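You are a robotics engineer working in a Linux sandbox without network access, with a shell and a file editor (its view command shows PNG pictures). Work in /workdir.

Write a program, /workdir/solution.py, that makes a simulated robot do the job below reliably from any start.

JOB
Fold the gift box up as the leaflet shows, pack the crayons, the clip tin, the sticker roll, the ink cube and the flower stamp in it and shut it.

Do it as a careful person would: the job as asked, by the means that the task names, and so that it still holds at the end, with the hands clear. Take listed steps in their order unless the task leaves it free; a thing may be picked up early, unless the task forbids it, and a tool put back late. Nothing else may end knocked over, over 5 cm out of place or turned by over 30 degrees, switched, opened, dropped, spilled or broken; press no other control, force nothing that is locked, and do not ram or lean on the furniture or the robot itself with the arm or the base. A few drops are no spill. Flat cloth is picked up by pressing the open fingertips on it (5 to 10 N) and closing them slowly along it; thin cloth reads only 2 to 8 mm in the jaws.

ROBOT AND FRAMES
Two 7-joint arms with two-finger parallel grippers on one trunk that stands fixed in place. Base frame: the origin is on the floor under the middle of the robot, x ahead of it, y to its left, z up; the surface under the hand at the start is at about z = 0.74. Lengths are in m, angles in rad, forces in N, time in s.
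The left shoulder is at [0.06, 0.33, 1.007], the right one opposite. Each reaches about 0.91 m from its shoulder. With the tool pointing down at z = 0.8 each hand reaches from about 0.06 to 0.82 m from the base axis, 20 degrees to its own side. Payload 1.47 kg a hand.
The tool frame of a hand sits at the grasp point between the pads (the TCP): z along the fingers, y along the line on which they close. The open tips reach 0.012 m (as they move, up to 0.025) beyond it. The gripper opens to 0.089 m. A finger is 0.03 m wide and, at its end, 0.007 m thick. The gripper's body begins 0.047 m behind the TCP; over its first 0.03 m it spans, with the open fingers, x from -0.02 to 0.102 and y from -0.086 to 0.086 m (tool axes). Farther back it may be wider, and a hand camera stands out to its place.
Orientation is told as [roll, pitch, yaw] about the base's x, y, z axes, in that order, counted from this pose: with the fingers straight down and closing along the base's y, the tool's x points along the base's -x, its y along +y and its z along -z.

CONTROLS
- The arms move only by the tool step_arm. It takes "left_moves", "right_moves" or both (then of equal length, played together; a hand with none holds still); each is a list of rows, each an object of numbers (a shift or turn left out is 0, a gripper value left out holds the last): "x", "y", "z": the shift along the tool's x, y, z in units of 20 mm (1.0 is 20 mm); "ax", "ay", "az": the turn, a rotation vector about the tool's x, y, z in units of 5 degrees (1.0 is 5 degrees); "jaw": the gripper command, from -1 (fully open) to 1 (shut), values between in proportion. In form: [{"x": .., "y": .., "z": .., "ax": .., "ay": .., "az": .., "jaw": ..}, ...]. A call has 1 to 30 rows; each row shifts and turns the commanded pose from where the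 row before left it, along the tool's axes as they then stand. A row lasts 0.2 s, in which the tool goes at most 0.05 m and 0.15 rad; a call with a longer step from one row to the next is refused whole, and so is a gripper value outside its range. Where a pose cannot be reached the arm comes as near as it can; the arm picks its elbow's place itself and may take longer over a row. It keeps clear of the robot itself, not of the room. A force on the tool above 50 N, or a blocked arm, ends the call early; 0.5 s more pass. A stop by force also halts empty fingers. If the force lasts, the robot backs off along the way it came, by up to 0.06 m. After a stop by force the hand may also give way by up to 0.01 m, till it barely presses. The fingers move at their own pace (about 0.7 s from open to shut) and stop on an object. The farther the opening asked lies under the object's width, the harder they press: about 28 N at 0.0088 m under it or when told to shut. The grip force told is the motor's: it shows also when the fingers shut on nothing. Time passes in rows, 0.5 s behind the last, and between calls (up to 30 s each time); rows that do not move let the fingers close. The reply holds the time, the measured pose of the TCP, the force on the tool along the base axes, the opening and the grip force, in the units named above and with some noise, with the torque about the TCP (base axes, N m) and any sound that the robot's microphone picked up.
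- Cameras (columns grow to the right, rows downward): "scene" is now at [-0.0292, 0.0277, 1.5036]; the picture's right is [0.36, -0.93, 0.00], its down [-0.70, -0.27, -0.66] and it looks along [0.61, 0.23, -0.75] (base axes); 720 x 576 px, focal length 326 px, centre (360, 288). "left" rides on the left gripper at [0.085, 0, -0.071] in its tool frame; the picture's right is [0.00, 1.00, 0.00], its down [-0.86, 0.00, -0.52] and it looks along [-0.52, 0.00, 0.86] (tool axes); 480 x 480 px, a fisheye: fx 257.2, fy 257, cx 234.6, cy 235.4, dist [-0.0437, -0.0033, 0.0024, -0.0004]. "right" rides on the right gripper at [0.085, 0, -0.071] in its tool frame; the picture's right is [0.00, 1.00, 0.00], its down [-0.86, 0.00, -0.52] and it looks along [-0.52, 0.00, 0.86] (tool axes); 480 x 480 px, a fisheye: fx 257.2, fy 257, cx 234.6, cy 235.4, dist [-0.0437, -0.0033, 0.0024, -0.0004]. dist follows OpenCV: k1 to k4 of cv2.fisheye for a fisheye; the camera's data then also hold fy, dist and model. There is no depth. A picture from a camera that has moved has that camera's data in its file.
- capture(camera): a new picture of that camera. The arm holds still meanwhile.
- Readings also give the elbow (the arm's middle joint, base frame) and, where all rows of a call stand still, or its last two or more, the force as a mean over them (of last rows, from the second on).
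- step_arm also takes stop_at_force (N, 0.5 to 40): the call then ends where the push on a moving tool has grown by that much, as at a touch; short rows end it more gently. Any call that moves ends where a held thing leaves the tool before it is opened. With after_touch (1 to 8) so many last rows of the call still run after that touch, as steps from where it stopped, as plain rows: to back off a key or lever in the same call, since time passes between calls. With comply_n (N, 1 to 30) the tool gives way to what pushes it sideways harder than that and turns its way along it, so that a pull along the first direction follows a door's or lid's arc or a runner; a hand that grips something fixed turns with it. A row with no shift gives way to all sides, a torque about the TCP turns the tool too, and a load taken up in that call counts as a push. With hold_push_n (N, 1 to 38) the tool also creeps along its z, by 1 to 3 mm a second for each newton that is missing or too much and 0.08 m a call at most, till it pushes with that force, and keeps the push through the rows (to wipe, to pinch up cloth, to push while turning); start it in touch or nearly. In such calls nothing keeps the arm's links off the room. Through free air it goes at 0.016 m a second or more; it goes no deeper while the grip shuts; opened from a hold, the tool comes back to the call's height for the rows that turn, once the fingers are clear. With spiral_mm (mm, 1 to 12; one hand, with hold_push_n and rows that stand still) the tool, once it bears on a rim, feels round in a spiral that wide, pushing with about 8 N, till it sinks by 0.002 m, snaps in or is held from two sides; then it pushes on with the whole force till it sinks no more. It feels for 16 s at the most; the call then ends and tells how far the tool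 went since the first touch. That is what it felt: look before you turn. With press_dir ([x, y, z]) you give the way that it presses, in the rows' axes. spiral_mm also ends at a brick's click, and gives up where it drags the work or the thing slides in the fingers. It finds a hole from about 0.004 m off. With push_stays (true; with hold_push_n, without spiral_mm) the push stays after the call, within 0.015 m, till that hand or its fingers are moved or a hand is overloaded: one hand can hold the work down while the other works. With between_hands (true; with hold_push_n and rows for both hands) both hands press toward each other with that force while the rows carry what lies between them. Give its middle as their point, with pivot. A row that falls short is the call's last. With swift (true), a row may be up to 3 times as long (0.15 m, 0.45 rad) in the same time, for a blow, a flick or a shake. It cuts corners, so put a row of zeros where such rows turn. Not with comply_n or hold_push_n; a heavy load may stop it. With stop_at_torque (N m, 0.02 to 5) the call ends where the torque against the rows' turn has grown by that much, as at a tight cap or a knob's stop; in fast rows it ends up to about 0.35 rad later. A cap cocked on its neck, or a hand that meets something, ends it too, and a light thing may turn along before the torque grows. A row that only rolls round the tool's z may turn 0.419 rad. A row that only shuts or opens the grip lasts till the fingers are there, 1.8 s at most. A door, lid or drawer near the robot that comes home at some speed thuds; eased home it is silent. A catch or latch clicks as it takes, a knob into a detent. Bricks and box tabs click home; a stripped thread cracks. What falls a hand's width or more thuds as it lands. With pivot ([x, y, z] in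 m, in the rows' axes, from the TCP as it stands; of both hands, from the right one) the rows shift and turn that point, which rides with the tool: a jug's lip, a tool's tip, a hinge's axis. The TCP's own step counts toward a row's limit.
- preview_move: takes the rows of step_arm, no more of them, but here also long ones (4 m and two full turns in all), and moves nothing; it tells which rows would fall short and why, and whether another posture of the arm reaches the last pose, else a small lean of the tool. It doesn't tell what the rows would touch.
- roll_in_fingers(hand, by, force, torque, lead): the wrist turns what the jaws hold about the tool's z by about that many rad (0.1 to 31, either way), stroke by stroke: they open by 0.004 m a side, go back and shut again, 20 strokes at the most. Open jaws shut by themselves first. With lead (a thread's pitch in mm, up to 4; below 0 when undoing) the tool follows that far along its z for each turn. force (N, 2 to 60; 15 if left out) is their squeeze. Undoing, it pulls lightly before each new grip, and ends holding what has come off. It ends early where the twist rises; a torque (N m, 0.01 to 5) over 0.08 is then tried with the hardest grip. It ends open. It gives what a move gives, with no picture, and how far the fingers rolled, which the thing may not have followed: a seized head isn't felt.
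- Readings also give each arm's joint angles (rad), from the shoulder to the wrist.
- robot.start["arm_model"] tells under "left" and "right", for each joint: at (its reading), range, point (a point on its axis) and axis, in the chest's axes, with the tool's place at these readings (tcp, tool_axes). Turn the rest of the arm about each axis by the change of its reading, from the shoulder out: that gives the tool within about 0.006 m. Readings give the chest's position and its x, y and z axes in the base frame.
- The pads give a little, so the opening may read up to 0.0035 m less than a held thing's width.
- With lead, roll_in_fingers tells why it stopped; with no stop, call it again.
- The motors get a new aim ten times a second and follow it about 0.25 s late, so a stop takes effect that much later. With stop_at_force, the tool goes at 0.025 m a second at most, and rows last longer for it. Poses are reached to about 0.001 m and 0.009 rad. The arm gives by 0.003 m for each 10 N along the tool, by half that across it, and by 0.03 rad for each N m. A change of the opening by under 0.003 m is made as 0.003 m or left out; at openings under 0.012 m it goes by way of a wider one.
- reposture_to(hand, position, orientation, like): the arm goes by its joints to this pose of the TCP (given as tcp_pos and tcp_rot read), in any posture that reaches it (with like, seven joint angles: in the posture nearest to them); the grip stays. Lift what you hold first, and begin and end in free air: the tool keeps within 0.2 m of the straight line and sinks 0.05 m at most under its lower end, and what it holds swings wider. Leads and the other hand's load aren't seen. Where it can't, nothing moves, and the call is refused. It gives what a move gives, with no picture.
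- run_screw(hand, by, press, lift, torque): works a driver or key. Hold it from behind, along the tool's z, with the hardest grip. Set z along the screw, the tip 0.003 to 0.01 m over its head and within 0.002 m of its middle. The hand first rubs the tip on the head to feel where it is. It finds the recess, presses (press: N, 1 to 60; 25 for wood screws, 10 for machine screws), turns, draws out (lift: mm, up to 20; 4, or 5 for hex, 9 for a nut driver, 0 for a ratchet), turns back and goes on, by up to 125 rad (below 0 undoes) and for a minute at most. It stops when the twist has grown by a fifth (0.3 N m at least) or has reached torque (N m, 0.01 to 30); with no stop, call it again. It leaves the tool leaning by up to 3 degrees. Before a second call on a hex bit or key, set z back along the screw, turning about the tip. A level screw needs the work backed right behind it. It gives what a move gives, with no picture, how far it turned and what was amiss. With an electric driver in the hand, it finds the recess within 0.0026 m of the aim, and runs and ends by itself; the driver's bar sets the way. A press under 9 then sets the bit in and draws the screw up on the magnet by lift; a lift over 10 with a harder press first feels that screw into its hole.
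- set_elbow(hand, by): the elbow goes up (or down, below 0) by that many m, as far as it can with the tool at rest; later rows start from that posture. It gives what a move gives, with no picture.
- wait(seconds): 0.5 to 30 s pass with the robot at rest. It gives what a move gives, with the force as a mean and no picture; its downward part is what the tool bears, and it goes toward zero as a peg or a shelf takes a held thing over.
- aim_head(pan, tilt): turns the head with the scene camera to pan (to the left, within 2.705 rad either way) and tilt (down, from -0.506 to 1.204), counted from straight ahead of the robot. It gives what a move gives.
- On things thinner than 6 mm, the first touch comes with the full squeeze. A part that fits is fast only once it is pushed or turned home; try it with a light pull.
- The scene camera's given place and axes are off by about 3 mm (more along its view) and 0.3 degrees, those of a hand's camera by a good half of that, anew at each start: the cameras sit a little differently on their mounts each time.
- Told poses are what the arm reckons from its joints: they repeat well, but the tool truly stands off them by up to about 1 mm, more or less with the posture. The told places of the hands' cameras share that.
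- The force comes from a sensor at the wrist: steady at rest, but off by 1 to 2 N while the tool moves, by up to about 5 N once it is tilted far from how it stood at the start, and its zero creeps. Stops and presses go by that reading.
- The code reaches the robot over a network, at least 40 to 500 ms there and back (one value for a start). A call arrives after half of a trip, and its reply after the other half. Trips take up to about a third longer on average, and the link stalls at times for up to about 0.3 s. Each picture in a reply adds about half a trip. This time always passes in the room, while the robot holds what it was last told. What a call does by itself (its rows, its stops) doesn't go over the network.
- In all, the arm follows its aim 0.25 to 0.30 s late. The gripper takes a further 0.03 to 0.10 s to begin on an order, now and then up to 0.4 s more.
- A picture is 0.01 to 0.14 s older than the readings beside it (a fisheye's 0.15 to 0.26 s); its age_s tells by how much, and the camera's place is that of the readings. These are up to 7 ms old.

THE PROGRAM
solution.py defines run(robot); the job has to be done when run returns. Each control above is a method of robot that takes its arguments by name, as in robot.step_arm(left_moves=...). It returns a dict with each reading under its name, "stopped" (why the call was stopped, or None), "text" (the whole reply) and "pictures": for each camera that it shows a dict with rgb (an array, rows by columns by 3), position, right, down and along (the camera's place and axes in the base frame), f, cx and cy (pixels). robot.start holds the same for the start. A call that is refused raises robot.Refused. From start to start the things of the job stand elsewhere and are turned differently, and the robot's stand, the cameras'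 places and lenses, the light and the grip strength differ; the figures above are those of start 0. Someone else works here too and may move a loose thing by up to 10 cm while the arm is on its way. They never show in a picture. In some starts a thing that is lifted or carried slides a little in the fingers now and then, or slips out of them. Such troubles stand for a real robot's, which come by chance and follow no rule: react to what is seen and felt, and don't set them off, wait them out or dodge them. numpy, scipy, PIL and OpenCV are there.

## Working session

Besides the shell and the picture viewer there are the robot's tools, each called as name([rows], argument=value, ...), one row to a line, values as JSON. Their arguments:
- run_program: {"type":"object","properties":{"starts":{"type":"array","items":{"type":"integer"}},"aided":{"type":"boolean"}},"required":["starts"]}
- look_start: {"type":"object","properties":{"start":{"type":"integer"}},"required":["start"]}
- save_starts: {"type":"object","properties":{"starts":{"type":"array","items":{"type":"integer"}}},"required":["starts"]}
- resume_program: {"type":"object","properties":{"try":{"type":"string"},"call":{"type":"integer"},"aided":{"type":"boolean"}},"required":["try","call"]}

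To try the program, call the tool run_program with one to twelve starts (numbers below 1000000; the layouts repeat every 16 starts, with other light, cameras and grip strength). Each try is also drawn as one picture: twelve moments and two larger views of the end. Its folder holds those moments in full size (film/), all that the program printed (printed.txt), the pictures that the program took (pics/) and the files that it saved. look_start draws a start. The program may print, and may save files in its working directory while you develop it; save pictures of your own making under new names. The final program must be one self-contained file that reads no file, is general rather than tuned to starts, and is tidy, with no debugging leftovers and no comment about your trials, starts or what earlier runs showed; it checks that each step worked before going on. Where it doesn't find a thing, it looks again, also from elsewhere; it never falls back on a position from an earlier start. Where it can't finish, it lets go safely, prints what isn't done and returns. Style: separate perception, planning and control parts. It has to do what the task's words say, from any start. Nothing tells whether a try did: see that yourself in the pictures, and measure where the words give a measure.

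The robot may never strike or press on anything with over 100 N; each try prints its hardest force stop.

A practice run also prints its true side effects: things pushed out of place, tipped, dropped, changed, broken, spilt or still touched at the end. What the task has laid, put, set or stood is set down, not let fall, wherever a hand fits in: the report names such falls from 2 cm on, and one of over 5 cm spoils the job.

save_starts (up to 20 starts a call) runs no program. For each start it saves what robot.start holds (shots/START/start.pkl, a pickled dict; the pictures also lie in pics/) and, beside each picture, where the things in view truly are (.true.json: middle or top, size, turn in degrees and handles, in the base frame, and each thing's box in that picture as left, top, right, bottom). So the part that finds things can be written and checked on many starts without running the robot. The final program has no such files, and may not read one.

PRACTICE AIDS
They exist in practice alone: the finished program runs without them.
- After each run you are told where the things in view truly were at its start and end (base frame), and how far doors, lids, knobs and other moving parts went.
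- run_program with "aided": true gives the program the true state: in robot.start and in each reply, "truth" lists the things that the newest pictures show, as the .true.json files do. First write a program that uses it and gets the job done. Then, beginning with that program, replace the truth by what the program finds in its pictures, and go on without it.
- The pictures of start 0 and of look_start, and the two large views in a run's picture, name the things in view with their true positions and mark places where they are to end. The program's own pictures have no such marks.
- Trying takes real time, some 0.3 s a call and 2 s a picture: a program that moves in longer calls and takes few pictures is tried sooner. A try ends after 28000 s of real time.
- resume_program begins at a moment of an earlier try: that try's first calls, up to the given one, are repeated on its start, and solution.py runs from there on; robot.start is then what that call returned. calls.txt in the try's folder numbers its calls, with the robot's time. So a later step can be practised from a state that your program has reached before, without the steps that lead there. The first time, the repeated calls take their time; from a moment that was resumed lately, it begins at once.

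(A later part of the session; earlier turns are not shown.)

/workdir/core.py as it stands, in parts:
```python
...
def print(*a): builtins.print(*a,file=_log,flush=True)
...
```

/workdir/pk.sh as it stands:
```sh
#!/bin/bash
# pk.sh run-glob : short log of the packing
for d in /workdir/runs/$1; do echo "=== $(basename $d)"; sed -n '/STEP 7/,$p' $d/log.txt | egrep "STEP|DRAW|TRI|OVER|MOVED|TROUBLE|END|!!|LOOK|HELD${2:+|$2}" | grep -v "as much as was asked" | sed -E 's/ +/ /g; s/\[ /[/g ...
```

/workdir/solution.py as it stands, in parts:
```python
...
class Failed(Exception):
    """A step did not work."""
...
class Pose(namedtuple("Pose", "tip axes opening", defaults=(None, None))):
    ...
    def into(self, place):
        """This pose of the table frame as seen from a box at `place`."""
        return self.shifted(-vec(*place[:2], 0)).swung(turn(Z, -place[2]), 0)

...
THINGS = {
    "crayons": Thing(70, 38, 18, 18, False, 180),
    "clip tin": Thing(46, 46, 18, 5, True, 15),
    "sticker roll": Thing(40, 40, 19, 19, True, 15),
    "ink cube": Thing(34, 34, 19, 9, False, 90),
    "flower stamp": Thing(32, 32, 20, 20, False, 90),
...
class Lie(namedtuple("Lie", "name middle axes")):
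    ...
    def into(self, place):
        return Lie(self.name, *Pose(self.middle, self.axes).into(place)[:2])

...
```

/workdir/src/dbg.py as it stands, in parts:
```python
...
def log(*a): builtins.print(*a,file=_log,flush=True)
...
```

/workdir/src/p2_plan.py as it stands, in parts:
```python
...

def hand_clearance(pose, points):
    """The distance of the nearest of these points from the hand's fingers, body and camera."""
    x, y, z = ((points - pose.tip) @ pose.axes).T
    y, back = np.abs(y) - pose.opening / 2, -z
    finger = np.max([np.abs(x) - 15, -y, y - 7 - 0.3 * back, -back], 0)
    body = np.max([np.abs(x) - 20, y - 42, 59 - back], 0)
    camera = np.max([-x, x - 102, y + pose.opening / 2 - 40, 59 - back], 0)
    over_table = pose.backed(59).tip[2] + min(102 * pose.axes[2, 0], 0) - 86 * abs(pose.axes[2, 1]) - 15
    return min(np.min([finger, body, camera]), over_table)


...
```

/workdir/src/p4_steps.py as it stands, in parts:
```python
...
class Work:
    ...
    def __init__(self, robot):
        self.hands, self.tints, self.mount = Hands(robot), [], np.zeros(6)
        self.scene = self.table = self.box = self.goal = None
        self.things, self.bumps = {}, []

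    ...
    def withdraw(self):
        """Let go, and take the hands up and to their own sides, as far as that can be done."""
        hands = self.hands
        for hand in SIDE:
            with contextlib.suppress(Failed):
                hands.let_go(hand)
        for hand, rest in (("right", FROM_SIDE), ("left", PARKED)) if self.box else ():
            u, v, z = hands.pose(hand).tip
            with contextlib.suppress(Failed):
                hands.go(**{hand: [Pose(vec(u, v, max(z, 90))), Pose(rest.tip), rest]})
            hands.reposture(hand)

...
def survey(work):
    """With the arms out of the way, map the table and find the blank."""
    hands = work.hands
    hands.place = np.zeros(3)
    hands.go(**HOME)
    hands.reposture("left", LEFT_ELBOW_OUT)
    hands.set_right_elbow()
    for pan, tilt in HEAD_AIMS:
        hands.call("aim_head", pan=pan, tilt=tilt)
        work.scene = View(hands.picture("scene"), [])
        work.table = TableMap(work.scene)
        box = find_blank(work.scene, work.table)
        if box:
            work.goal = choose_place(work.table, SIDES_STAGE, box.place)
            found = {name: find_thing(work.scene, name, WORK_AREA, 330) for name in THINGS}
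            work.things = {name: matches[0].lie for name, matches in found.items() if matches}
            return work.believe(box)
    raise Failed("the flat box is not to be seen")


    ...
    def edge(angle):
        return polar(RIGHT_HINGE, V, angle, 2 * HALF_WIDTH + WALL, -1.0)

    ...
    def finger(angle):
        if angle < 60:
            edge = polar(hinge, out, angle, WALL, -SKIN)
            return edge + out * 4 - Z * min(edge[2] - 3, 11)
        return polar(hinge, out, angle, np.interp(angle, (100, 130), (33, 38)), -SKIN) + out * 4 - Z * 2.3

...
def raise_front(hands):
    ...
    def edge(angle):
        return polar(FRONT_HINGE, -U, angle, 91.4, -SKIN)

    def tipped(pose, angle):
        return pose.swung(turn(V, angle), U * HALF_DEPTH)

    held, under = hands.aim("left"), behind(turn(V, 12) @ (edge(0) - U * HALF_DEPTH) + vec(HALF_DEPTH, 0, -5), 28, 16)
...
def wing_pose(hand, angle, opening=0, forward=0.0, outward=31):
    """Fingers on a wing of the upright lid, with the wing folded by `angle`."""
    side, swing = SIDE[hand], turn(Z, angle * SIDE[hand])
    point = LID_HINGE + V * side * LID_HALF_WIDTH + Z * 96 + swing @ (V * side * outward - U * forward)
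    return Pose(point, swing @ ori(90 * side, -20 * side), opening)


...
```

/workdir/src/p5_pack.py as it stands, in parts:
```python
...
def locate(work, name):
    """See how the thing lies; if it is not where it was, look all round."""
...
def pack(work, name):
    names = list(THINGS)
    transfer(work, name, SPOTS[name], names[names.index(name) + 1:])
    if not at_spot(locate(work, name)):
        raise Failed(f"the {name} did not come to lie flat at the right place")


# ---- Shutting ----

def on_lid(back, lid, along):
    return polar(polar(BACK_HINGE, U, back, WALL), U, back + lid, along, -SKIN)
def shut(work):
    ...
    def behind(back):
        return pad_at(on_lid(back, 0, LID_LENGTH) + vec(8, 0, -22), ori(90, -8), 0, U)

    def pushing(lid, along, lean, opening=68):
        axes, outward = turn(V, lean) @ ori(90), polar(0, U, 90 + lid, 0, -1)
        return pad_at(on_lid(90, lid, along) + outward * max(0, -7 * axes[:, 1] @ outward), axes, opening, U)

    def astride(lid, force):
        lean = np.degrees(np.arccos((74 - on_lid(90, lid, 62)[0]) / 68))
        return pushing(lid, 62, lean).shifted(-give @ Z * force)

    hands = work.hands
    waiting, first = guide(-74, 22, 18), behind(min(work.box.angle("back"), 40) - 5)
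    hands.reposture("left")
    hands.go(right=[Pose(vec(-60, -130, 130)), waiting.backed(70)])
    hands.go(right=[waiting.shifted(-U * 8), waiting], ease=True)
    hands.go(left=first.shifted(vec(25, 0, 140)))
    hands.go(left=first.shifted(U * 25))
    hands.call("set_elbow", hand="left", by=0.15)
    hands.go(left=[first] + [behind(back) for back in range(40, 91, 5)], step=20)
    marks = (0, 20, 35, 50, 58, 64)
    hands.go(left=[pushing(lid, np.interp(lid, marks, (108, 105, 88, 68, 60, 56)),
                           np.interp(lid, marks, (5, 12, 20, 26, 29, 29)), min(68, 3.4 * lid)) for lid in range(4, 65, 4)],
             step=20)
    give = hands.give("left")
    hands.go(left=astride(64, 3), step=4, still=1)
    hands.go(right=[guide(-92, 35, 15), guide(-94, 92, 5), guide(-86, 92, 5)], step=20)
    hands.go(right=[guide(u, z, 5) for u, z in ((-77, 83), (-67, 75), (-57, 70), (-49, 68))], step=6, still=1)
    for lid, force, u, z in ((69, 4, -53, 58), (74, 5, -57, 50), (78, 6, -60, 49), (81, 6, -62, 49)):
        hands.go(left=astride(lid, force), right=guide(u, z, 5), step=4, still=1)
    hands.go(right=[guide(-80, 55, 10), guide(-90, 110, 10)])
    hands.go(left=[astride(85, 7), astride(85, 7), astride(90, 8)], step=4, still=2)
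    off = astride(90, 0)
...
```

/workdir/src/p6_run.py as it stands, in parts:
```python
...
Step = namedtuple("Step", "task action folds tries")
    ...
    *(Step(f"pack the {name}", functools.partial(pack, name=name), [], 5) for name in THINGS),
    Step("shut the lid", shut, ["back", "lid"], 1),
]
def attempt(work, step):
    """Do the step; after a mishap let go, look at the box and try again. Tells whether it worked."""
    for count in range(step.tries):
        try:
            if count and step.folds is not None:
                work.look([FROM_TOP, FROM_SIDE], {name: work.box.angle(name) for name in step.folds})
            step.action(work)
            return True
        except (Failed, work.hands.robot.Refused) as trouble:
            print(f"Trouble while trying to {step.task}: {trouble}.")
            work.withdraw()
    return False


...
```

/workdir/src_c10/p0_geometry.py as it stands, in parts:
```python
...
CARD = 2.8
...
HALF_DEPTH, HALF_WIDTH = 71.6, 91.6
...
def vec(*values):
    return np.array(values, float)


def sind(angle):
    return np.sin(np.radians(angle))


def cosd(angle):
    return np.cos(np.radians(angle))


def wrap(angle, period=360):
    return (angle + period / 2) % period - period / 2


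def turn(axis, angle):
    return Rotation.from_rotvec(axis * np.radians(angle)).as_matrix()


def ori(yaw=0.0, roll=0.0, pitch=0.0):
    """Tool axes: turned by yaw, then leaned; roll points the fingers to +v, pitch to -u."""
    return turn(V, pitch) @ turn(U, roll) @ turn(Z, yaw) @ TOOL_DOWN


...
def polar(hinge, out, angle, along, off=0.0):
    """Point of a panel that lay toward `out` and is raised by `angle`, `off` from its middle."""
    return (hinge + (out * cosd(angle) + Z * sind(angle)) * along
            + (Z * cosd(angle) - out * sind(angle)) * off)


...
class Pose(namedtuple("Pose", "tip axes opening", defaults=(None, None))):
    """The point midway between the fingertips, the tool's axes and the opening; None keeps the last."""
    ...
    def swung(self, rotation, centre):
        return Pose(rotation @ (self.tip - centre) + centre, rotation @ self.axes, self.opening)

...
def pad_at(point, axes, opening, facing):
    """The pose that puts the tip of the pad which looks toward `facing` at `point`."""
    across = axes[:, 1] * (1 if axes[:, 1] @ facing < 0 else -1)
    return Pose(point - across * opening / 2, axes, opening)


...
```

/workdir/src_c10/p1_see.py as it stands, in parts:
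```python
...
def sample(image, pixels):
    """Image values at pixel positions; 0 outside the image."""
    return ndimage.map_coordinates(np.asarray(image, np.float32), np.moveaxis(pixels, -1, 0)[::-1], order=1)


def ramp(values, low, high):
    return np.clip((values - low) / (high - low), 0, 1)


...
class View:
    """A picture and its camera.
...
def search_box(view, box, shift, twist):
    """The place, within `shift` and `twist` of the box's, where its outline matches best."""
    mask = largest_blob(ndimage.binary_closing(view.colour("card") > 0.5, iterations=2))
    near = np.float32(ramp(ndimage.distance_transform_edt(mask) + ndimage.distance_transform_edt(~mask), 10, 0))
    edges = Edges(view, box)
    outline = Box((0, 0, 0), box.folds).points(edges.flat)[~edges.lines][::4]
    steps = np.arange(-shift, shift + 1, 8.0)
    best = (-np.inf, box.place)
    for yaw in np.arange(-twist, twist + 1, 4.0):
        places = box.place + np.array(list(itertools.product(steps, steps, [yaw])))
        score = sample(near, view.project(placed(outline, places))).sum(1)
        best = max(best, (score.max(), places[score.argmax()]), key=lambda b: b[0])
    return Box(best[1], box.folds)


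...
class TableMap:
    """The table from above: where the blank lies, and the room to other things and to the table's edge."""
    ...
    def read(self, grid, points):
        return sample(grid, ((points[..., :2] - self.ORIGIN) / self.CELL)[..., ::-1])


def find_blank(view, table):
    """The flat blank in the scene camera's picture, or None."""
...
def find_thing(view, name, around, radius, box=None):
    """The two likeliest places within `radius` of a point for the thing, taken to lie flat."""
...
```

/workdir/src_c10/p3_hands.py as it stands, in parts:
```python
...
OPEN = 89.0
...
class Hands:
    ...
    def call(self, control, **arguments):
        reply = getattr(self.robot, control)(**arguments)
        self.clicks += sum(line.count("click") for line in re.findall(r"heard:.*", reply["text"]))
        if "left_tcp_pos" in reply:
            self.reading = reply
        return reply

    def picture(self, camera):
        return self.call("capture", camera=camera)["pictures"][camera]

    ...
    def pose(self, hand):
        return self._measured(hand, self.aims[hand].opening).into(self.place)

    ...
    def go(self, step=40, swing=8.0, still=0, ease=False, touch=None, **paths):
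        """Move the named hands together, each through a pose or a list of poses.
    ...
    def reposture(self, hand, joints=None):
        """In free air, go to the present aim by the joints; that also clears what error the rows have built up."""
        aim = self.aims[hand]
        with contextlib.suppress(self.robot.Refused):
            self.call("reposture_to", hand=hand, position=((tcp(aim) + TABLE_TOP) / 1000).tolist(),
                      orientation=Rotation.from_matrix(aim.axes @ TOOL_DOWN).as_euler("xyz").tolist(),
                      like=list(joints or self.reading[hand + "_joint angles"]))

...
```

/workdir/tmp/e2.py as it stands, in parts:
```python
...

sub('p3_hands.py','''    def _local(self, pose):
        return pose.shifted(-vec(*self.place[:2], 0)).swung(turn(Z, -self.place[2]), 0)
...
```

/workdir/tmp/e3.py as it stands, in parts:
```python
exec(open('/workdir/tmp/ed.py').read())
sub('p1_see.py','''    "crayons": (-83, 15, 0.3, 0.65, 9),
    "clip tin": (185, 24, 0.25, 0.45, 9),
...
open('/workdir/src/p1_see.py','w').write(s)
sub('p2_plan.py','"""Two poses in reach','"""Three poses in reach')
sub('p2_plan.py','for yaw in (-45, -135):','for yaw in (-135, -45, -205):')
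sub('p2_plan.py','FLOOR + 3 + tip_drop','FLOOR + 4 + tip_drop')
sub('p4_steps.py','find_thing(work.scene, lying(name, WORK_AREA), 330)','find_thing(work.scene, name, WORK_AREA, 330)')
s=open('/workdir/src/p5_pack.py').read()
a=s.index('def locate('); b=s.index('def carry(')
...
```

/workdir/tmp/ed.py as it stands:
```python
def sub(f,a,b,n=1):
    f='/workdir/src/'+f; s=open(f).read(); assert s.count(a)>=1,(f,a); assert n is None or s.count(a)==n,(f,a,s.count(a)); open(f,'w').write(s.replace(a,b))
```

resume_program(try="073_start104", call=166, aided=true)

```text
start 104: the program ran to its end; ended at 571 s after 91 calls; force stops 0; side effects: none; picture: runs/076_start104/film.png
truly, at the start (base frame, m): gift box middle [0.564, 0.188, 0.741], turned -112.0 degrees; crayons middle [0.63, -0.088, 0.753], turned -94.0 degrees; gift box inside top [0.566, 0.187, 0.743], turned -112.0 degrees; clip tin middle [0.48, -0.044, 0.753], turned -80.0 degrees; sticker roll middle [0.555, -0.133, 0.753], turned -90.0 degrees; ink cube middle [0.48, -0.134, 0.753], turned -96.0 degrees; flower stamp middle [0.555, -0.043, 0.754], turned -82.0 degrees; cream goods tray middle [0.555, -0.088, 0.745], turned -90.0 degrees; rag middle [0.627, -0.367, 0.75], its own corners [[0.486, -0.267, 0.741], [0.488, -0.44, 0.744], [0.773, -0.489, 0.741], [0.762, -0.275, 0.741]], 58% lying open; gift box right front ear middle [0.433, 0.12, 0.741], turned to -0.0 degrees (shut 90.0, open 0.0); gift box wall top middle [0.455, 0.233, 0.741], turned to -0.0 degrees (shut 90.0, open 0.0); gift box front wall middle [0.478, 0.224, 0.741], turned to -0.0 degrees (shut 90.0, open 0.0); gift box inner wall middle [0.433, 0.242, 0.741], turned to 0.0 degrees (shut 90.0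, open 0.0); gift box right side middle [0.521, 0.083, 0.741], turned to 0.0 degrees (shut 90.0, open 0.0); gift box left front ear middle [0.519, 0.329, 0.741], turned to -0.0 degrees (shut 90.0, open 0.0); gift box right back ear middle [0.607, 0.048, 0.741], turned to 0.0 degrees (shut 90.0, open 0.0)
truly, at the end (base frame, m): gift box middle [0.458, 0.183, 0.741], turned -90.0 degrees; crayons middle [0.484, 0.14, 0.752], turned -90.0 degrees; gift box inside top [0.459, 0.183, 0.743], turned -90.0 degrees; clip tin middle [0.481, 0.207, 0.752], turned -80.0 degrees; sticker roll middle [0.431, 0.23, 0.752], turned -71.0 degrees; ink cube middle [0.48, -0.134, 0.753], turned -96.0 degrees; flower stamp middle [0.555, -0.043, 0.754], turned -82.0 degrees; gift box wall top middle [0.389, 0.183, 0.785], turned to 83.7 degrees (shut 90.0, open 0.0); gift box left side middle [0.458, 0.275, 0.763], turned to 88.8 degrees (shut 90.0, open 0.0); gift box inner wall middle [0.393, 0.183, 0.764], turned to 95.3 degrees (shut 90.0, open 0.0); gift box front wall middle [0.386, 0.183, 0.763], turned to 89.3 degrees (shut 90.0, open 0.0); gift box left back ear middle [0.527, 0.25, 0.763], turned to 87.5 degrees (shut 90.0, open 0.0); gift box back wall middle [0.546, 0.183, 0.756], turned to 40.8 degrees (shut 90.0, open 0.0); gift box left lid wing middle [0.603, 0.269, 0.828], turned to 91.8 degrees (shut 90.0, open 0.0); gift box right side middle [0.458, 0.091, 0.763], turned to 88.7 degrees (shut 90.0, open 0.0); gift box right back ear middle [0.527, 0.115, 0.763], turned to 86.6 degrees (shut 90.0, open 0.0)
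truly, parts that move: gift box right front ear turns from 90 (shut) to 0 (open) degrees: -0 at the start, -0 to 89.5 on the way, 89.5 at the end; gift box wall top turns from 90 (shut) to 0 (open) degrees: -0 at the start, -0 to 83.7 on the way, 83.7 at the end; gift box front wall turns from 90 (shut) to 0 (open) degrees: -0 at the start, -0 to 89.3 on the way, 89.3 at the end; gift box inner wall turns from 90 (shut) to 0 (open) degrees: 0 at the start, 0 to 95.3 on the way, 95.3 at the end; gift box right side turns from 90 (shut) to 0 (open) degrees: 0 at the start, 0 to 88.8 on the way, 88.7 at the end; gift box left front ear turns from 90 (shut) to 0 (open) degrees: -0 at the start, -0 to 89.5 on the way, 89.5 at the end; gift box right back ear turns from 90 (shut) to 0 (open) degrees: 0 at the start, 0 to 86.7 on the way, 86.6 at the end; gift box right lid wing turns from 90 (shut) to 0 (open) degrees: 91.5 at the start, 91.5 to 91.5 on the way, 91.5 at the end
```

```bash
cd /workdir; sed -i 's/DRAW/ASIDE/' pk.sh; ./pk.sh '076*' PLAN
```

```text
=== 076_start104

pack the crayons 166 t=406
 TRI [[0.5], [0.4]] crayons [170.5 -270.7 12.5] mis 0.43 err [-0.8 -0.1 -0.5] yaw 1 tilt 0/0 0.0s
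 PLAN [170.5 -270.7 9.5] [0. -0. -93.5] 56 [25. -43. 8.9] [0. -0. -90.] 44 0.0s MOVED crayons [630. -88. 13. -94. 0.] [600. -140. 13. -93. 0.]; OVER 34.2;
 TRI [[0.5], [0.3]] crayons [140.8 -322.5 12.6] mis 0.51 err [-0.4 0.2 -0.4] yaw 0 tilt 0/0 0.0s
 PLAN [140.3 -334.4 11.5] [14. -0.7 -92.7] 56 [25. -55. 10.7] [14. 0. -90.] 44 0.0s
 ASIDE sticker roll [97.5 -315.8 13.1] [177.5 -235.8 0. ]
 TRI [[0.2, 3.1], [0.5]] sticker roll [97.4 -315.9 13. ] mis 0.42 err [1.2 -0.4 0. ] yaw 0 tilt 0/0 0.0s
 PLAN [97.4 -315.9 9.5] [0. -0. -11.] 58 [177.5 -235.8 8.8] [0. -0. 0.] 46 0.0s OVER 0.6; OVER 0.8; MOVED sticker roll [555. -133. 13. -90. 0.] [555. -134. 16. -89. 0.]; HELD [36. -87. 45.] tilt 0; MOVED sticker roll [555. -134. 16. -89. 0.] [635. -53. 64. -78. 0.]; HELD [36. -87. 45.] tilt 0; HELD [36. -87. 22.] tilt 0; MOVED sticker roll [636. -53. 65. -78. 0.] [636. -53. 41. -78. 0.]; HELD [36. -87. -6.] tilt 0; MOVED sticker roll [636. -53. 41. -78. 0.] [635. -53. 14. -78. 0.];
 TRI [[0.6], [0.4]] crayons [140.6 -323.5 12.5] mis 0.53 err [-0.5 -0.9 -0.5] yaw 0 tilt 0/0 0.0s
 PLAN [140.6 -323.5 9.5] [0. -0. -93.] 56 [25. -43. 8.9] [0. -0. -90.] 44 0.0s OVER 0.6; OVER 0.4; HELD [1. -0. -3.] tilt 1; HELD [1. 1. -3.] tilt 1; HELD [1. -0. -4.] tilt 1; HELD [1. 0. -3.] tilt 1;
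 TRI [[0.7], [0.5]] crayons [25.8 -42.7 12.4] mis 0.71 err [0. -0.3 0.4] yaw 0 tilt 0/0 0.0s
pack the clip tin 215 t=494
 TRI [[0.1], [0.1]] clip tin [20.2 -226.1 12.5] mis 0.17 err [-0.4 0.1 -0.5] yaw 0 tilt 0/0 0.0s
 PLAN [20.2 -226.1 9.5] [0. -0. -89.9] 64 [23. 25. 8.8] [0. -0. -90.] 52 0.1s OVER -0.7; OVER -1.6; HELD [-0. -0. -5.] tilt 0; HELD [-1. 0. -4.] tilt 0; HELD [-1. -1. -5.] tilt 0;
 TRI [[0.3], [0.3]] clip tin [23.4 24.3 12.5] mis 0.33 err [0.7 -0.4 0.5] yaw 0 tilt 0/0 0.0s
pack the sticker roll 236 t=530
 TRI [[0.2], [0.2]] sticker roll [176.5 -234.6 13. ] mis 0.21 err [-0.5 -0.1 0. ] yaw 0 tilt 0/0 0.0s
 PLAN [176.5 -234.6 9.5] [0. -0. -7.] 58 [-29. 49. 8.8] [0. -0. 0.] 46 0.1s OVER 0.7; OVER 0.9; HELD [-1. -0. -7.] tilt 1; HELD [-1. 0. -6.] tilt 1; HELD [-1. -1. -7.] tilt 0;
 TRI [[0.2], [0.2]] sticker roll [-27.6 48.2 13. ] mis 0.21 err [0.3 0.3 1. ] yaw 0 tilt 0/0 0.0s
pack the ink cube 257 t=571
== END calls 257 t=571
```

```bash
cd /workdir; for d in runs/06[0-9]* runs/07[0-3]*; do [ -f $d/log.txt ] || continue; echo "$(basename $d): $(grep -h 'TROUBLE\|left the tool\|thud' $d/log.txt | cut -c1-110 | tr '\n' ';' | cut -c1-300) $(awk '/== STEP/{s=$3} /MOVED/{print "s" s, $0}' $d/log.txt | sed -E 's/ +/ /g' | head -2 | cut -c1-90| tr '\n' ';') surveys $(grep -c 'survey<' $d/log.txt)"; done
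```

```text
060_start1:     !! stopped in row 8 (right hand): the held thing left the tool; the commanded pose is now the measured one;  surveys 2
060_start11:     !! stopped in row 8 (right hand): the held thing left the tool; the commanded pose is now the measured one;  surveys 2
060_start13:   surveys 2
060_start8:     !! stopped in row 8 (right hand): the held thing left the tool; the commanded pose is now the measured one;== TROUBLE pack the crayons Failed('the crayons is not at its place in the box');== TROUBLE pack the crayons Failed('the crayons does not stay where it was seen');== TROUBLE pack the crayon  surveys 2
060_start9:   surveys 2
061_start15:     !! stopped in row 8 (right hand): the held thing left the tool; the commanded pose is now the measured one;== TROUBLE shut the lid Failed('the box is not to be seen');  surveys 2
061_start48:     !! stopped in row 8 (right hand): the held thing left the tool; the commanded pose is now the measured one;  surveys 2
061_start50: == TROUBLE fold and latch the front wall Failed('a pose is out of reach');  surveys 2
061_start51:     !! stopped in row 8 (right hand): the held thing left the tool; the commanded pose is now the measured one;  surveys 2
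061_start54:     !! stopped in row 8 (right hand): the held thing left the tool; the commanded pose is now the measured one;  surveys 2
061_start55: == TROUBLE fold and latch the front wall Failed('a pose is out of reach');  surveys 2
062_start55: == TROUBLE fold and latch the front wall Failed('the right hand has not got hold of the doubled front wall');  surveys 0
063_start55:   surveys 0
064_start66: == TROUBLE pack the crayons Failed('the crayons is not at its place in the box');== TROUBLE pack the crayons Failed('the crayons does not stay where it was seen');== TROUBLE pack the crayons Failed('the crayons does not stay where it was seen');== TROUBLE pack the crayons Failed('the crayons does no  surveys 2
064_start71: == TROUBLE lay the box out Failed('stopped in row 4 (right hand): the force on the tool passed its limit at 50;== TROUBLE pack the clip tin Failed('the clip tin is not at its place in the box');== TROUBLE pack the clip tin Failed('the clip tin does not stay where it was seen');== TROUBLE pack the cl  surveys 4
064_start72:     !! stopped in row 8 (right hand): the held thing left the tool; the commanded pose is now the measured one;  surveys 2
064_start74:   surveys 2
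064_start76:   surveys 2
064_start78:     !! stopped in row 8 (right hand): the held thing left the tool; the commanded pose is now the measured one;    !! stopped in row 10 (right hand): the held thing left the tool; the commanded pose is now the measured on;== TROUBLE pack the crayons Failed('stopped in row 10 (right hand): the held t  surveys 2
065_start66: == TROUBLE pack the crayons Failed('the fingers do not get round the crayons');== TROUBLE pack the crayons Failed('the fingers do not get round the crayons');== TROUBLE pack the crayons Failed('the fingers do not get round the crayons');== TROUBLE pack the crayons Failed('the fingers do not get roun  surveys 0
066_start66: == TROUBLE pack the crayons Failed('the fingers do not get round the crayons');== TROUBLE pack the crayons Failed('the fingers do not get round the crayons');== TROUBLE pack the crayons Failed('the fingers do not get round the crayons');== TROUBLE pack the crayons Failed('the fingers do not get roun  surveys 0
067_start66: == TROUBLE pack the clip tin Failed('the clip tin did not come to lie flat at the right place');== TROUBLE pack the clip tin Failed('the fingers do not get round the clip tin');== TROUBLE pack the clip tin Failed('the fingers do not get round the clip tin');== TROUBLE pack the clip tin Failed('the f s7 MOVED crayons [447. 67. 26. 98. 25.] [448. 62. 12. 99. 0.];s8 MOVED clip tin [ 528. -165. 13. 108. 0.] [ 528. -166. 17. 108. 0.]; surveys 0
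068_start66:  s7 MOVED crayons [445. 69. 26. 98. 24.] [447. 65. 12. 100. 0.]; surveys 0
069_start71:  s8 MOVED clip tin [ 406. -166. 13. -90. 0.] [ 407. -165. 16. -90. 0.];s9 MOVED sticker roll [ 464. -268. 13. -100. 0.] [ 464. -267. 16. -101. 0.]; surveys 2
069_start82:     !! stopped in row 20 (right hand): the held thing left the tool; the commanded pose is now the measured on;    !! stopped in row 20 (right hand): the held thing left the tool; the commanded pose is now the measured on;    !! heard: thud;== TROUBLE fold and latch the front wall Failed('the right   surveys 2
069_start83: == TROUBLE lay the box out Failed('a finger jams on the card');    !! stopped in row 8 (right hand): the held thing left the tool; the commanded pose is now the measured one; s9 MOVED sticker roll [ 442. -73. 13. -169. 0.] [ 442. -73. 17. -169. 0.];s11 MOVED ink cube [381. 240. 12. 177. 0.] [382. 244. 12. 177. 0.]; surveys 4
069_start89:  s9 MOVED sticker roll [503. 40. 13. 114. 0.] [532. 22. 14. 117. 0.];s9 MOVED sticker roll [532. 22. 14. 117. 0.] [551. 9. 13. 118. 0.]; surveys 2
069_start94:  s7 MOVED crayons [618. -75. 13. -98. 0.] [619. -75. 16. -97. 0.];s8 MOVED clip tin [471. -21. 13. -84. 0.] [472. -21. 16. -83. 0.]; surveys 2
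069_start95:     !! stopped in row 20 (right hand): the held thing left the tool; the commanded pose is now the measured on; s8 MOVED clip tin [ 418. -147. 13. 11. 0.] [ 418. -146. 16. 11. 0.];s12 MOVED sticker roll [422. 272. 12. 5. 0.] [425. 271. 12. 5. 0.]; surveys 2
070_start82:   surveys 0
071_start82:     !! stopped in row 8 (right hand): the held thing left the tool; the commanded pose is now the measured one;  surveys 0
072_start82:     !! stopped in row 8 (right hand): the held thing left the tool; the commanded pose is now the measured one;  surveys 0
073_start100:  s9 MOVED sticker roll [ 598. -210. 13. -69. 0.] [ 598. -210. 17. -70. 0.];s10 MOVED ink cube [ 527. -236. 13. -75. 0.] [ 530. -236. 15. -75. 0.]; surveys 2
073_start101:     !! stopped in row 20 (right hand): the held thing left the tool; the commanded pose is now the measured on;  surveys 2
073_start102:     !! stopped in row 8 (right hand): the held thing left the tool; the commanded pose is now the measured one; s9 MOVED sticker roll [ 560. -122. 13. -81. 0.] [ 560. -123. 17. -81. 0.]; surveys 2
073_start103:     !! stopped in row 20 (right hand): the held thing left the tool; the commanded pose is now the measured on; s7 MOVED crayons [ 546. -237. 13. -104. 0.] [ 533. -198. 13. -104. 0.];s8 MOVED clip tin [ 406. -166. 13. -90. 0.] [ 407. -167. 16. -90. 0.]; surveys 2
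073_start104:     !! stopped in row 8 (right hand): the held thing left the tool; the commanded pose is now the measured one;== TROUBLE pack the crayons Failed('the fingers do not get round the crayons');== TROUBLE pack the crayons Failed('the fingers do not get round the crayons');== TROUBLE pack the crayons Fai s7 MOVED crayons [630. -88. 13. -94. 0.] [ 600. -140. 13. -93. 0.];s7 MOVED sticker roll [ 552. -133. 13. -89. 0.] [ 549. -131. 13. -88. 0.]; surveys 2
073_start106:   surveys 2
073_start107:  s8 MOVED clip tin [600. -54. 13. 112. 0.] [601. -54. 16. 112. 0.];s9 MOVED sticker roll [507. 18. 13. 102. 0.] [507. 19. 16. 103. 0.]; surveys 2
073_start108:     !! stopped in row 20 (left hand): the held thing left the tool; the commanded pose is now the measured one;    !! stopped in row 20 (left hand): the held thing left the tool; the commanded pose is now the measured one; s9 MOVED sticker roll [471. 12. 13. 71. 0.] [472. 11. 16. 68. 0.];s11 MOVED ink cube [380. 244. 12. 88. 0.] [381. 247. 12. 88. 0.]; surveys 2
073_start96:     !! stopped in row 20 (right hand): the held thing left the tool; the commanded pose is now the measured on; s11 MOVED ink cube [379. 242. 12. 87. 0.] [380. 246. 12. 87. 0.]; surveys 2
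073_start97:     !! stopped in row 20 (right hand): the held thing left the tool; the commanded pose is now the measured on; s8 MOVED clip tin [443. 23. 13. -98. 0.] [443. 25. 17. -98. 0.];s9 MOVED sticker roll [ 487. -85. 13. -108. 0.] [ 487. -85. 17. -108. 0.]; surveys 2
```

```bash
cd /workdir; cat > tmp/e1.py <<'EOF'
exec(open('/workdir/tmp/ed.py').read())
sub('p3_hands.py','''        reply = getattr(self.robot, control)(**arguments)
''','''        try:
            reply = getattr(self.robot, control)(**arguments)
        except self.robot.Refused as refusal:
            raise Failed(f"{control} is refused: {refusal}") from refusal
''')
sub('p3_hands.py','with contextlib.suppress(self.robot.Refused):','with contextlib.suppress(Failed):')
sub('p6_run.py','except (Failed, work.hands.robot.Refused) as trouble:','except Failed as trouble:')
sub('p5_pack.py','''    hands.call("set_elbow", hand="left", by=0.15)
''','''    with contextlib.suppress(Failed):
        hands.call("set_elbow", hand="left", by=0.15)
''')
sub('p4_steps.py','self.scene = self.table = self.box = self.goal = None','self.table = self.box = self.goal = None')
sub('p4_steps.py','''        work.scene = View(hands.picture("scene"), [])
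        work.table = TableMap(work.scene)
        box = find_blank(work.scene, work.table)''','''        scene = View(hands.picture("scene"), [])
        work.table = TableMap(scene)
        box = find_blank(scene, work.table)''')
sub('p4_steps.py','find_thing(work.scene, name','find_thing(scene, name')
sub('p1_see.py','''    near = np.float32(ramp(ndimage.distance_transform_edt(mask) + ndimage.distance_transform_edt(~mask), 10, 0))''','''    on_outline = np.float32(ramp(ndimage.distance_transform_edt(mask) + ndimage.distance_transform_edt(~mask), 10, 0))''')
sub('p1_see.py','score = sample(near, ','score = sample(on_outline, ')
sub('p2_plan.py','''def hand_clearance(''','''def stowed(lie):
    """Whether a thing lies in the box and out of the way of the lid, the tuck and the wings."""
    points = lie.points()
    return (points.min(0) > [-58, -87, -10]).all() and (points.max(0) < [72, 87, 40]).all()


def hand_clearance(''')
sub('p5_pack.py','''

# ---- Shutting ----''','''

def check_packing(work):
    """Pack again whatever has been pushed into the lid's way since it was put in."""
    for name in THINGS:
        if not stowed(work.things[name].into(work.box.place)) and not stowed(locate(work, name)):
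            pack(work, name)


# ---- Shutting ----''')
sub('p6_run.py','''    Step("shut the lid"''','''    Step("check the packing", check_packing, [], 3),
    Step("shut the lid"''')
EOF
python3 tmp/e1.py; ./build.sh final; awk 'length>120{print FILENAME": "FNR": "$0}' src/p[0-6]*.py; python3 -m pyflakes solution.py; python3 - <<'EOF'
import re,ast
s=open('/workdir/solution.py').read(); t=ast.parse(s)
names=set()
for n in ast.walk(t):
    if isinstance(n,(ast.FunctionDef,ast.ClassDef)): names.add(n.name)
for n in t.body:
    if isinstance(n,ast.Assign):
        for x in ast.walk(n.targets[0]):
            if isinstance(x,ast.Name): names.add(x.id)
    if isinstance(n,(ast.Import,ast.ImportFrom)):
        for a in n.names: names.add(a.asname or a.name)
print([n for n in names if len(re.findall(r'\b'+n+r'\b',s))<2])
EOF
```

```text
src/p1_see.py: 73:         return ((self.lit if name in THINGS else self.bright) * ramp(np.abs(wrap(self.hue - hue)), spread + 4, spread - 4)
src/p2_plan.py: 36:     [Pose(vec(-67, 58, 43), ori(180, -30))], [Pose(vec(-180, 6, 57), ori(90, 24, -28)), Pose(vec(-61, 0, 12), ori(90, 14, 8))])
src/p2_plan.py: 214:     merit = np.min([gap - 50, 2 * (depth - 45), reach], 0).clip(None, 5) - np.linalg.norm(points - lie.middle, axis=1) / 20
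src/p4_steps.py: 228:     pushes = [(a, 2) for a in np.arange(rest, 136, 7)] + [(140, 6), (143, 10), (146, 14), (149, 18), (152, 20), (153, 21)]
src/p4_steps.py: 229:     hands.go(**{hand: [Pose(finger(a) + give @ (polar(0, out, a, 0, push) - out * 3 * (a < 60))) for a, push in pushes]},
src/p4_steps.py: 344:              right=[behind(edge(a) + U * min(6, a / 10), np.interp(a, (45, 84), (28, 0)), np.interp(a, (45, 90), (16, 9)))
src/p4_steps.py: 358:         return pad_at(point + U + Z * 15 * sind(roll), ori(90, roll), point[0] + np.interp(angle, (105, 125), (79, 73)), -U)
src/p4_steps.py: 480:         return Pose(point, swing @ ori(90, -20 * side), 50 * sind(half) + CARD * cosd(half) if opening is None else opening)
src/p4_steps.py: 483:     hands.go(**{hand: [wing_pose(hand, a) for a in (*np.linspace(0, 125, 9)[1:], 125, *np.linspace(125, 70, 6))]}, still=1)
src/p4_steps.py: 500:     hands.go(right=[wing_pose("right", 0, OPEN, 43), wing_pose("right", 0, 40, 18.6, 0), wing_pose("right", 0, 14, 5, 0),
src/p4_steps.py: 506:     hands.go(right=[wing_pose("right", 0, opening, outward=outward) for opening, outward in ((0, 0), (20, 0), (20, 31), (0, 31))],
src/p5_pack.py: 174:                            np.interp(lid, marks, (5, 12, 20, 26, 29, 29)), min(68, 3.4 * lid)) for lid in range(4, 65, 4)],
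[]
python3.13: No module named pyflakes
```

```bash
cd /workdir; cat > tmp/e1.py <<'EOF'
exec(open('/workdir/tmp/ed.py').read())
sub('p1_see.py','''        return ((self.lit if name in THINGS else self.bright) * ramp(np.abs(wrap(self.hue - hue)), spread + 4, spread - 4)
                * ramp(self.strength, low, full) * ramp(self.strength, high + 0.1, high - 0.1))''','''        light = self.lit if name in THINGS else self.bright
        return (light * ramp(np.abs(wrap(self.hue - hue)), spread + 4, spread - 4)
                * ramp(self.strength, low, full) * ramp(self.strength, high + 0.1, high - 0.1))''')
sub('p2_plan.py','''    [Pose(vec(-67, 58, 43), ori(180, -30))], [Pose(vec(-180, 6, 57)''','''    [Pose(vec(-67, 58, 43), ori(180, -30))],
    [Pose(vec(-180, 6, 57)''')
sub('p2_plan.py','''    merit = np.min([gap - 50, 2 * (depth - 45), reach], 0).clip(None, 5) - np.linalg.norm(points - lie.middle, axis=1) / 20
''','''    margin = np.min([gap - 50, 2 * (depth - 45), reach], 0)
    merit = np.minimum(margin, 5) - np.linalg.norm(points - lie.middle, axis=1) / 20
''')
sub('p4_steps.py','''    pushes = [(a, 2) for a in np.arange(rest, 136, 7)] + [(140, 6), (143, 10), (146, 14), (149, 18), (152, 20), (153, 21)]
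    hands.go(**{hand: [Pose(finger(a) + give @ (polar(0, out, a, 0, push) - out * 3 * (a < 60))) for a, push in pushes]},
             still=6)''','''    pushes = [(a, 2) for a in np.arange(rest, 136, 7)]
    pushes += [(140, 6), (143, 10), (146, 14), (149, 18), (152, 20), (153, 21)]
    path = [Pose(finger(a) + give @ (polar(0, out, a, 0, push) - out * 3 * (a < 60))) for a, push in pushes]
    hands.go(**{hand: path}, still=6)''')
sub('p4_steps.py','''    def tipped(pose, angle):
        return pose.swung(turn(V, angle), U * HALF_DEPTH)
''','''    def pushing(angle):
        return behind(edge(angle) + U * min(6, angle / 10), np.interp(angle, (45, 84), (28, 0)),
                      np.interp(angle, (45, 90), (16, 9)))

    def tipped(pose, angle):
        return pose.swung(turn(V, angle), U * HALF_DEPTH)
''')
sub('p4_steps.py','''             right=[behind(edge(a) + U * min(6, a / 10), np.interp(a, (45, 84), (28, 0)), np.interp(a, (45, 90), (16, 9)))
                    for a in (29, 30, 32, 35, 42, 49, 56, 63, 70, 77, 84, 90)], step=20, still=1)''','''             right=[pushing(a) for a in (29, 30, 32, 35, 42, 49, 56, 63, 70, 77, 84, 90)], step=20, still=1)''')
sub('p4_steps.py','''        return pad_at(point + U + Z * 15 * sind(roll), ori(90, roll), point[0] + np.interp(angle, (105, 125), (79, 73)), -U)''','''        opening = point[0] + np.interp(angle, (105, 125), (79, 73))
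        return pad_at(point + U + Z * 15 * sind(roll), ori(90, roll), opening, -U)''')
sub('p4_steps.py','''        return Pose(point, swing @ ori(90, -20 * side), 50 * sind(half) + CARD * cosd(half) if opening is None else opening)
''','''        span = 50 * sind(half) + CARD * cosd(half)
        return Pose(point, swing @ ori(90, -20 * side), span if opening is None else opening)
''')
sub('p4_steps.py','''    hands.go(**{hand: [wing_pose(hand, a) for a in (*np.linspace(0, 125, 9)[1:], 125, *np.linspace(125, 70, 6))]}, still=1)
''','''    there_and_back = (*np.linspace(0, 125, 9)[1:], 125, *np.linspace(125, 70, 6))
    hands.go(**{hand: [wing_pose(hand, a) for a in there_and_back]}, still=1)
''')
sub('p4_steps.py','''    hands.go(right=[wing_pose("right", 0, OPEN, 43), wing_pose("right", 0, 40, 18.6, 0), wing_pose("right", 0, 14, 5, 0),
                    wing_pose("right", 0, outward=0)], step=20, still=2)''','''    hands.go(right=[wing_pose("right", 0, *grip) for grip in ((OPEN, 43, 31), (40, 18.6, 0), (14, 5, 0), (0, 0, 0))],
             step=20, still=2)''')
sub('p4_steps.py','''    hands.go(right=[wing_pose("right", 0, opening, outward=outward) for opening, outward in ((0, 0), (20, 0), (20, 31), (0, 31))],''','''    hands.go(right=[wing_pose("right", 0, *grip) for grip in ((0, 0, 0), (20, 0, 0), (20, 0, 31), (0, 0, 31))],''')
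sub('p5_pack.py','''    marks = (0, 20, 35, 50, 58, 64)
    hands.go(left=[pushing(lid, np.interp(lid, marks, (108, 105, 88, 68, 60, 56)),
                           np.interp(lid, marks, (5, 12, 20, 26, 29, 29)), min(68, 3.4 * lid)) for lid in range(4, 65, 4)],
             step=20)
''','''    hands.go(left=[tipping(lid) for lid in range(4, 65, 4)], step=20)
''')
sub('p5_pack.py','''    def astride(lid, force):''','''    def tipping(lid):
        marks = (0, 20, 35, 50, 58, 64)
        return pushing(lid, np.interp(lid, marks, (108, 105, 88, 68, 60, 56)),
                       np.interp(lid, marks, (5, 12, 20, 26, 29, 29)), min(68, 3.4 * lid))

    def astride(lid, force):''')
EOF
python3 tmp/e1.py; ./build.sh 0; awk 'length>120{print FILENAME": "FNR": "$0}' src/p[0-6]*.py; cat > st.sh <<'EOF'
#!/bin/bash
# st.sh run-glob : troubles and the end state of each run
for d in /workdir/runs/$1; do echo "$(basename $d): $(tail -1 $d/log.txt | cut -c8-) | $(grep -v '^$' $d/printed.txt | cut -c1-170 | tr '\n' '|' | cut -c1-600) $(grep -c ASIDE $d/log.txt | sed 's/^0$//') $(grep -h thud $d/log.txt | wc -l | sed 's/^0$//;s/^[0-9].*/thud&/')"; done
EOF
chmod +x st.sh
```

```text
(no output)
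```

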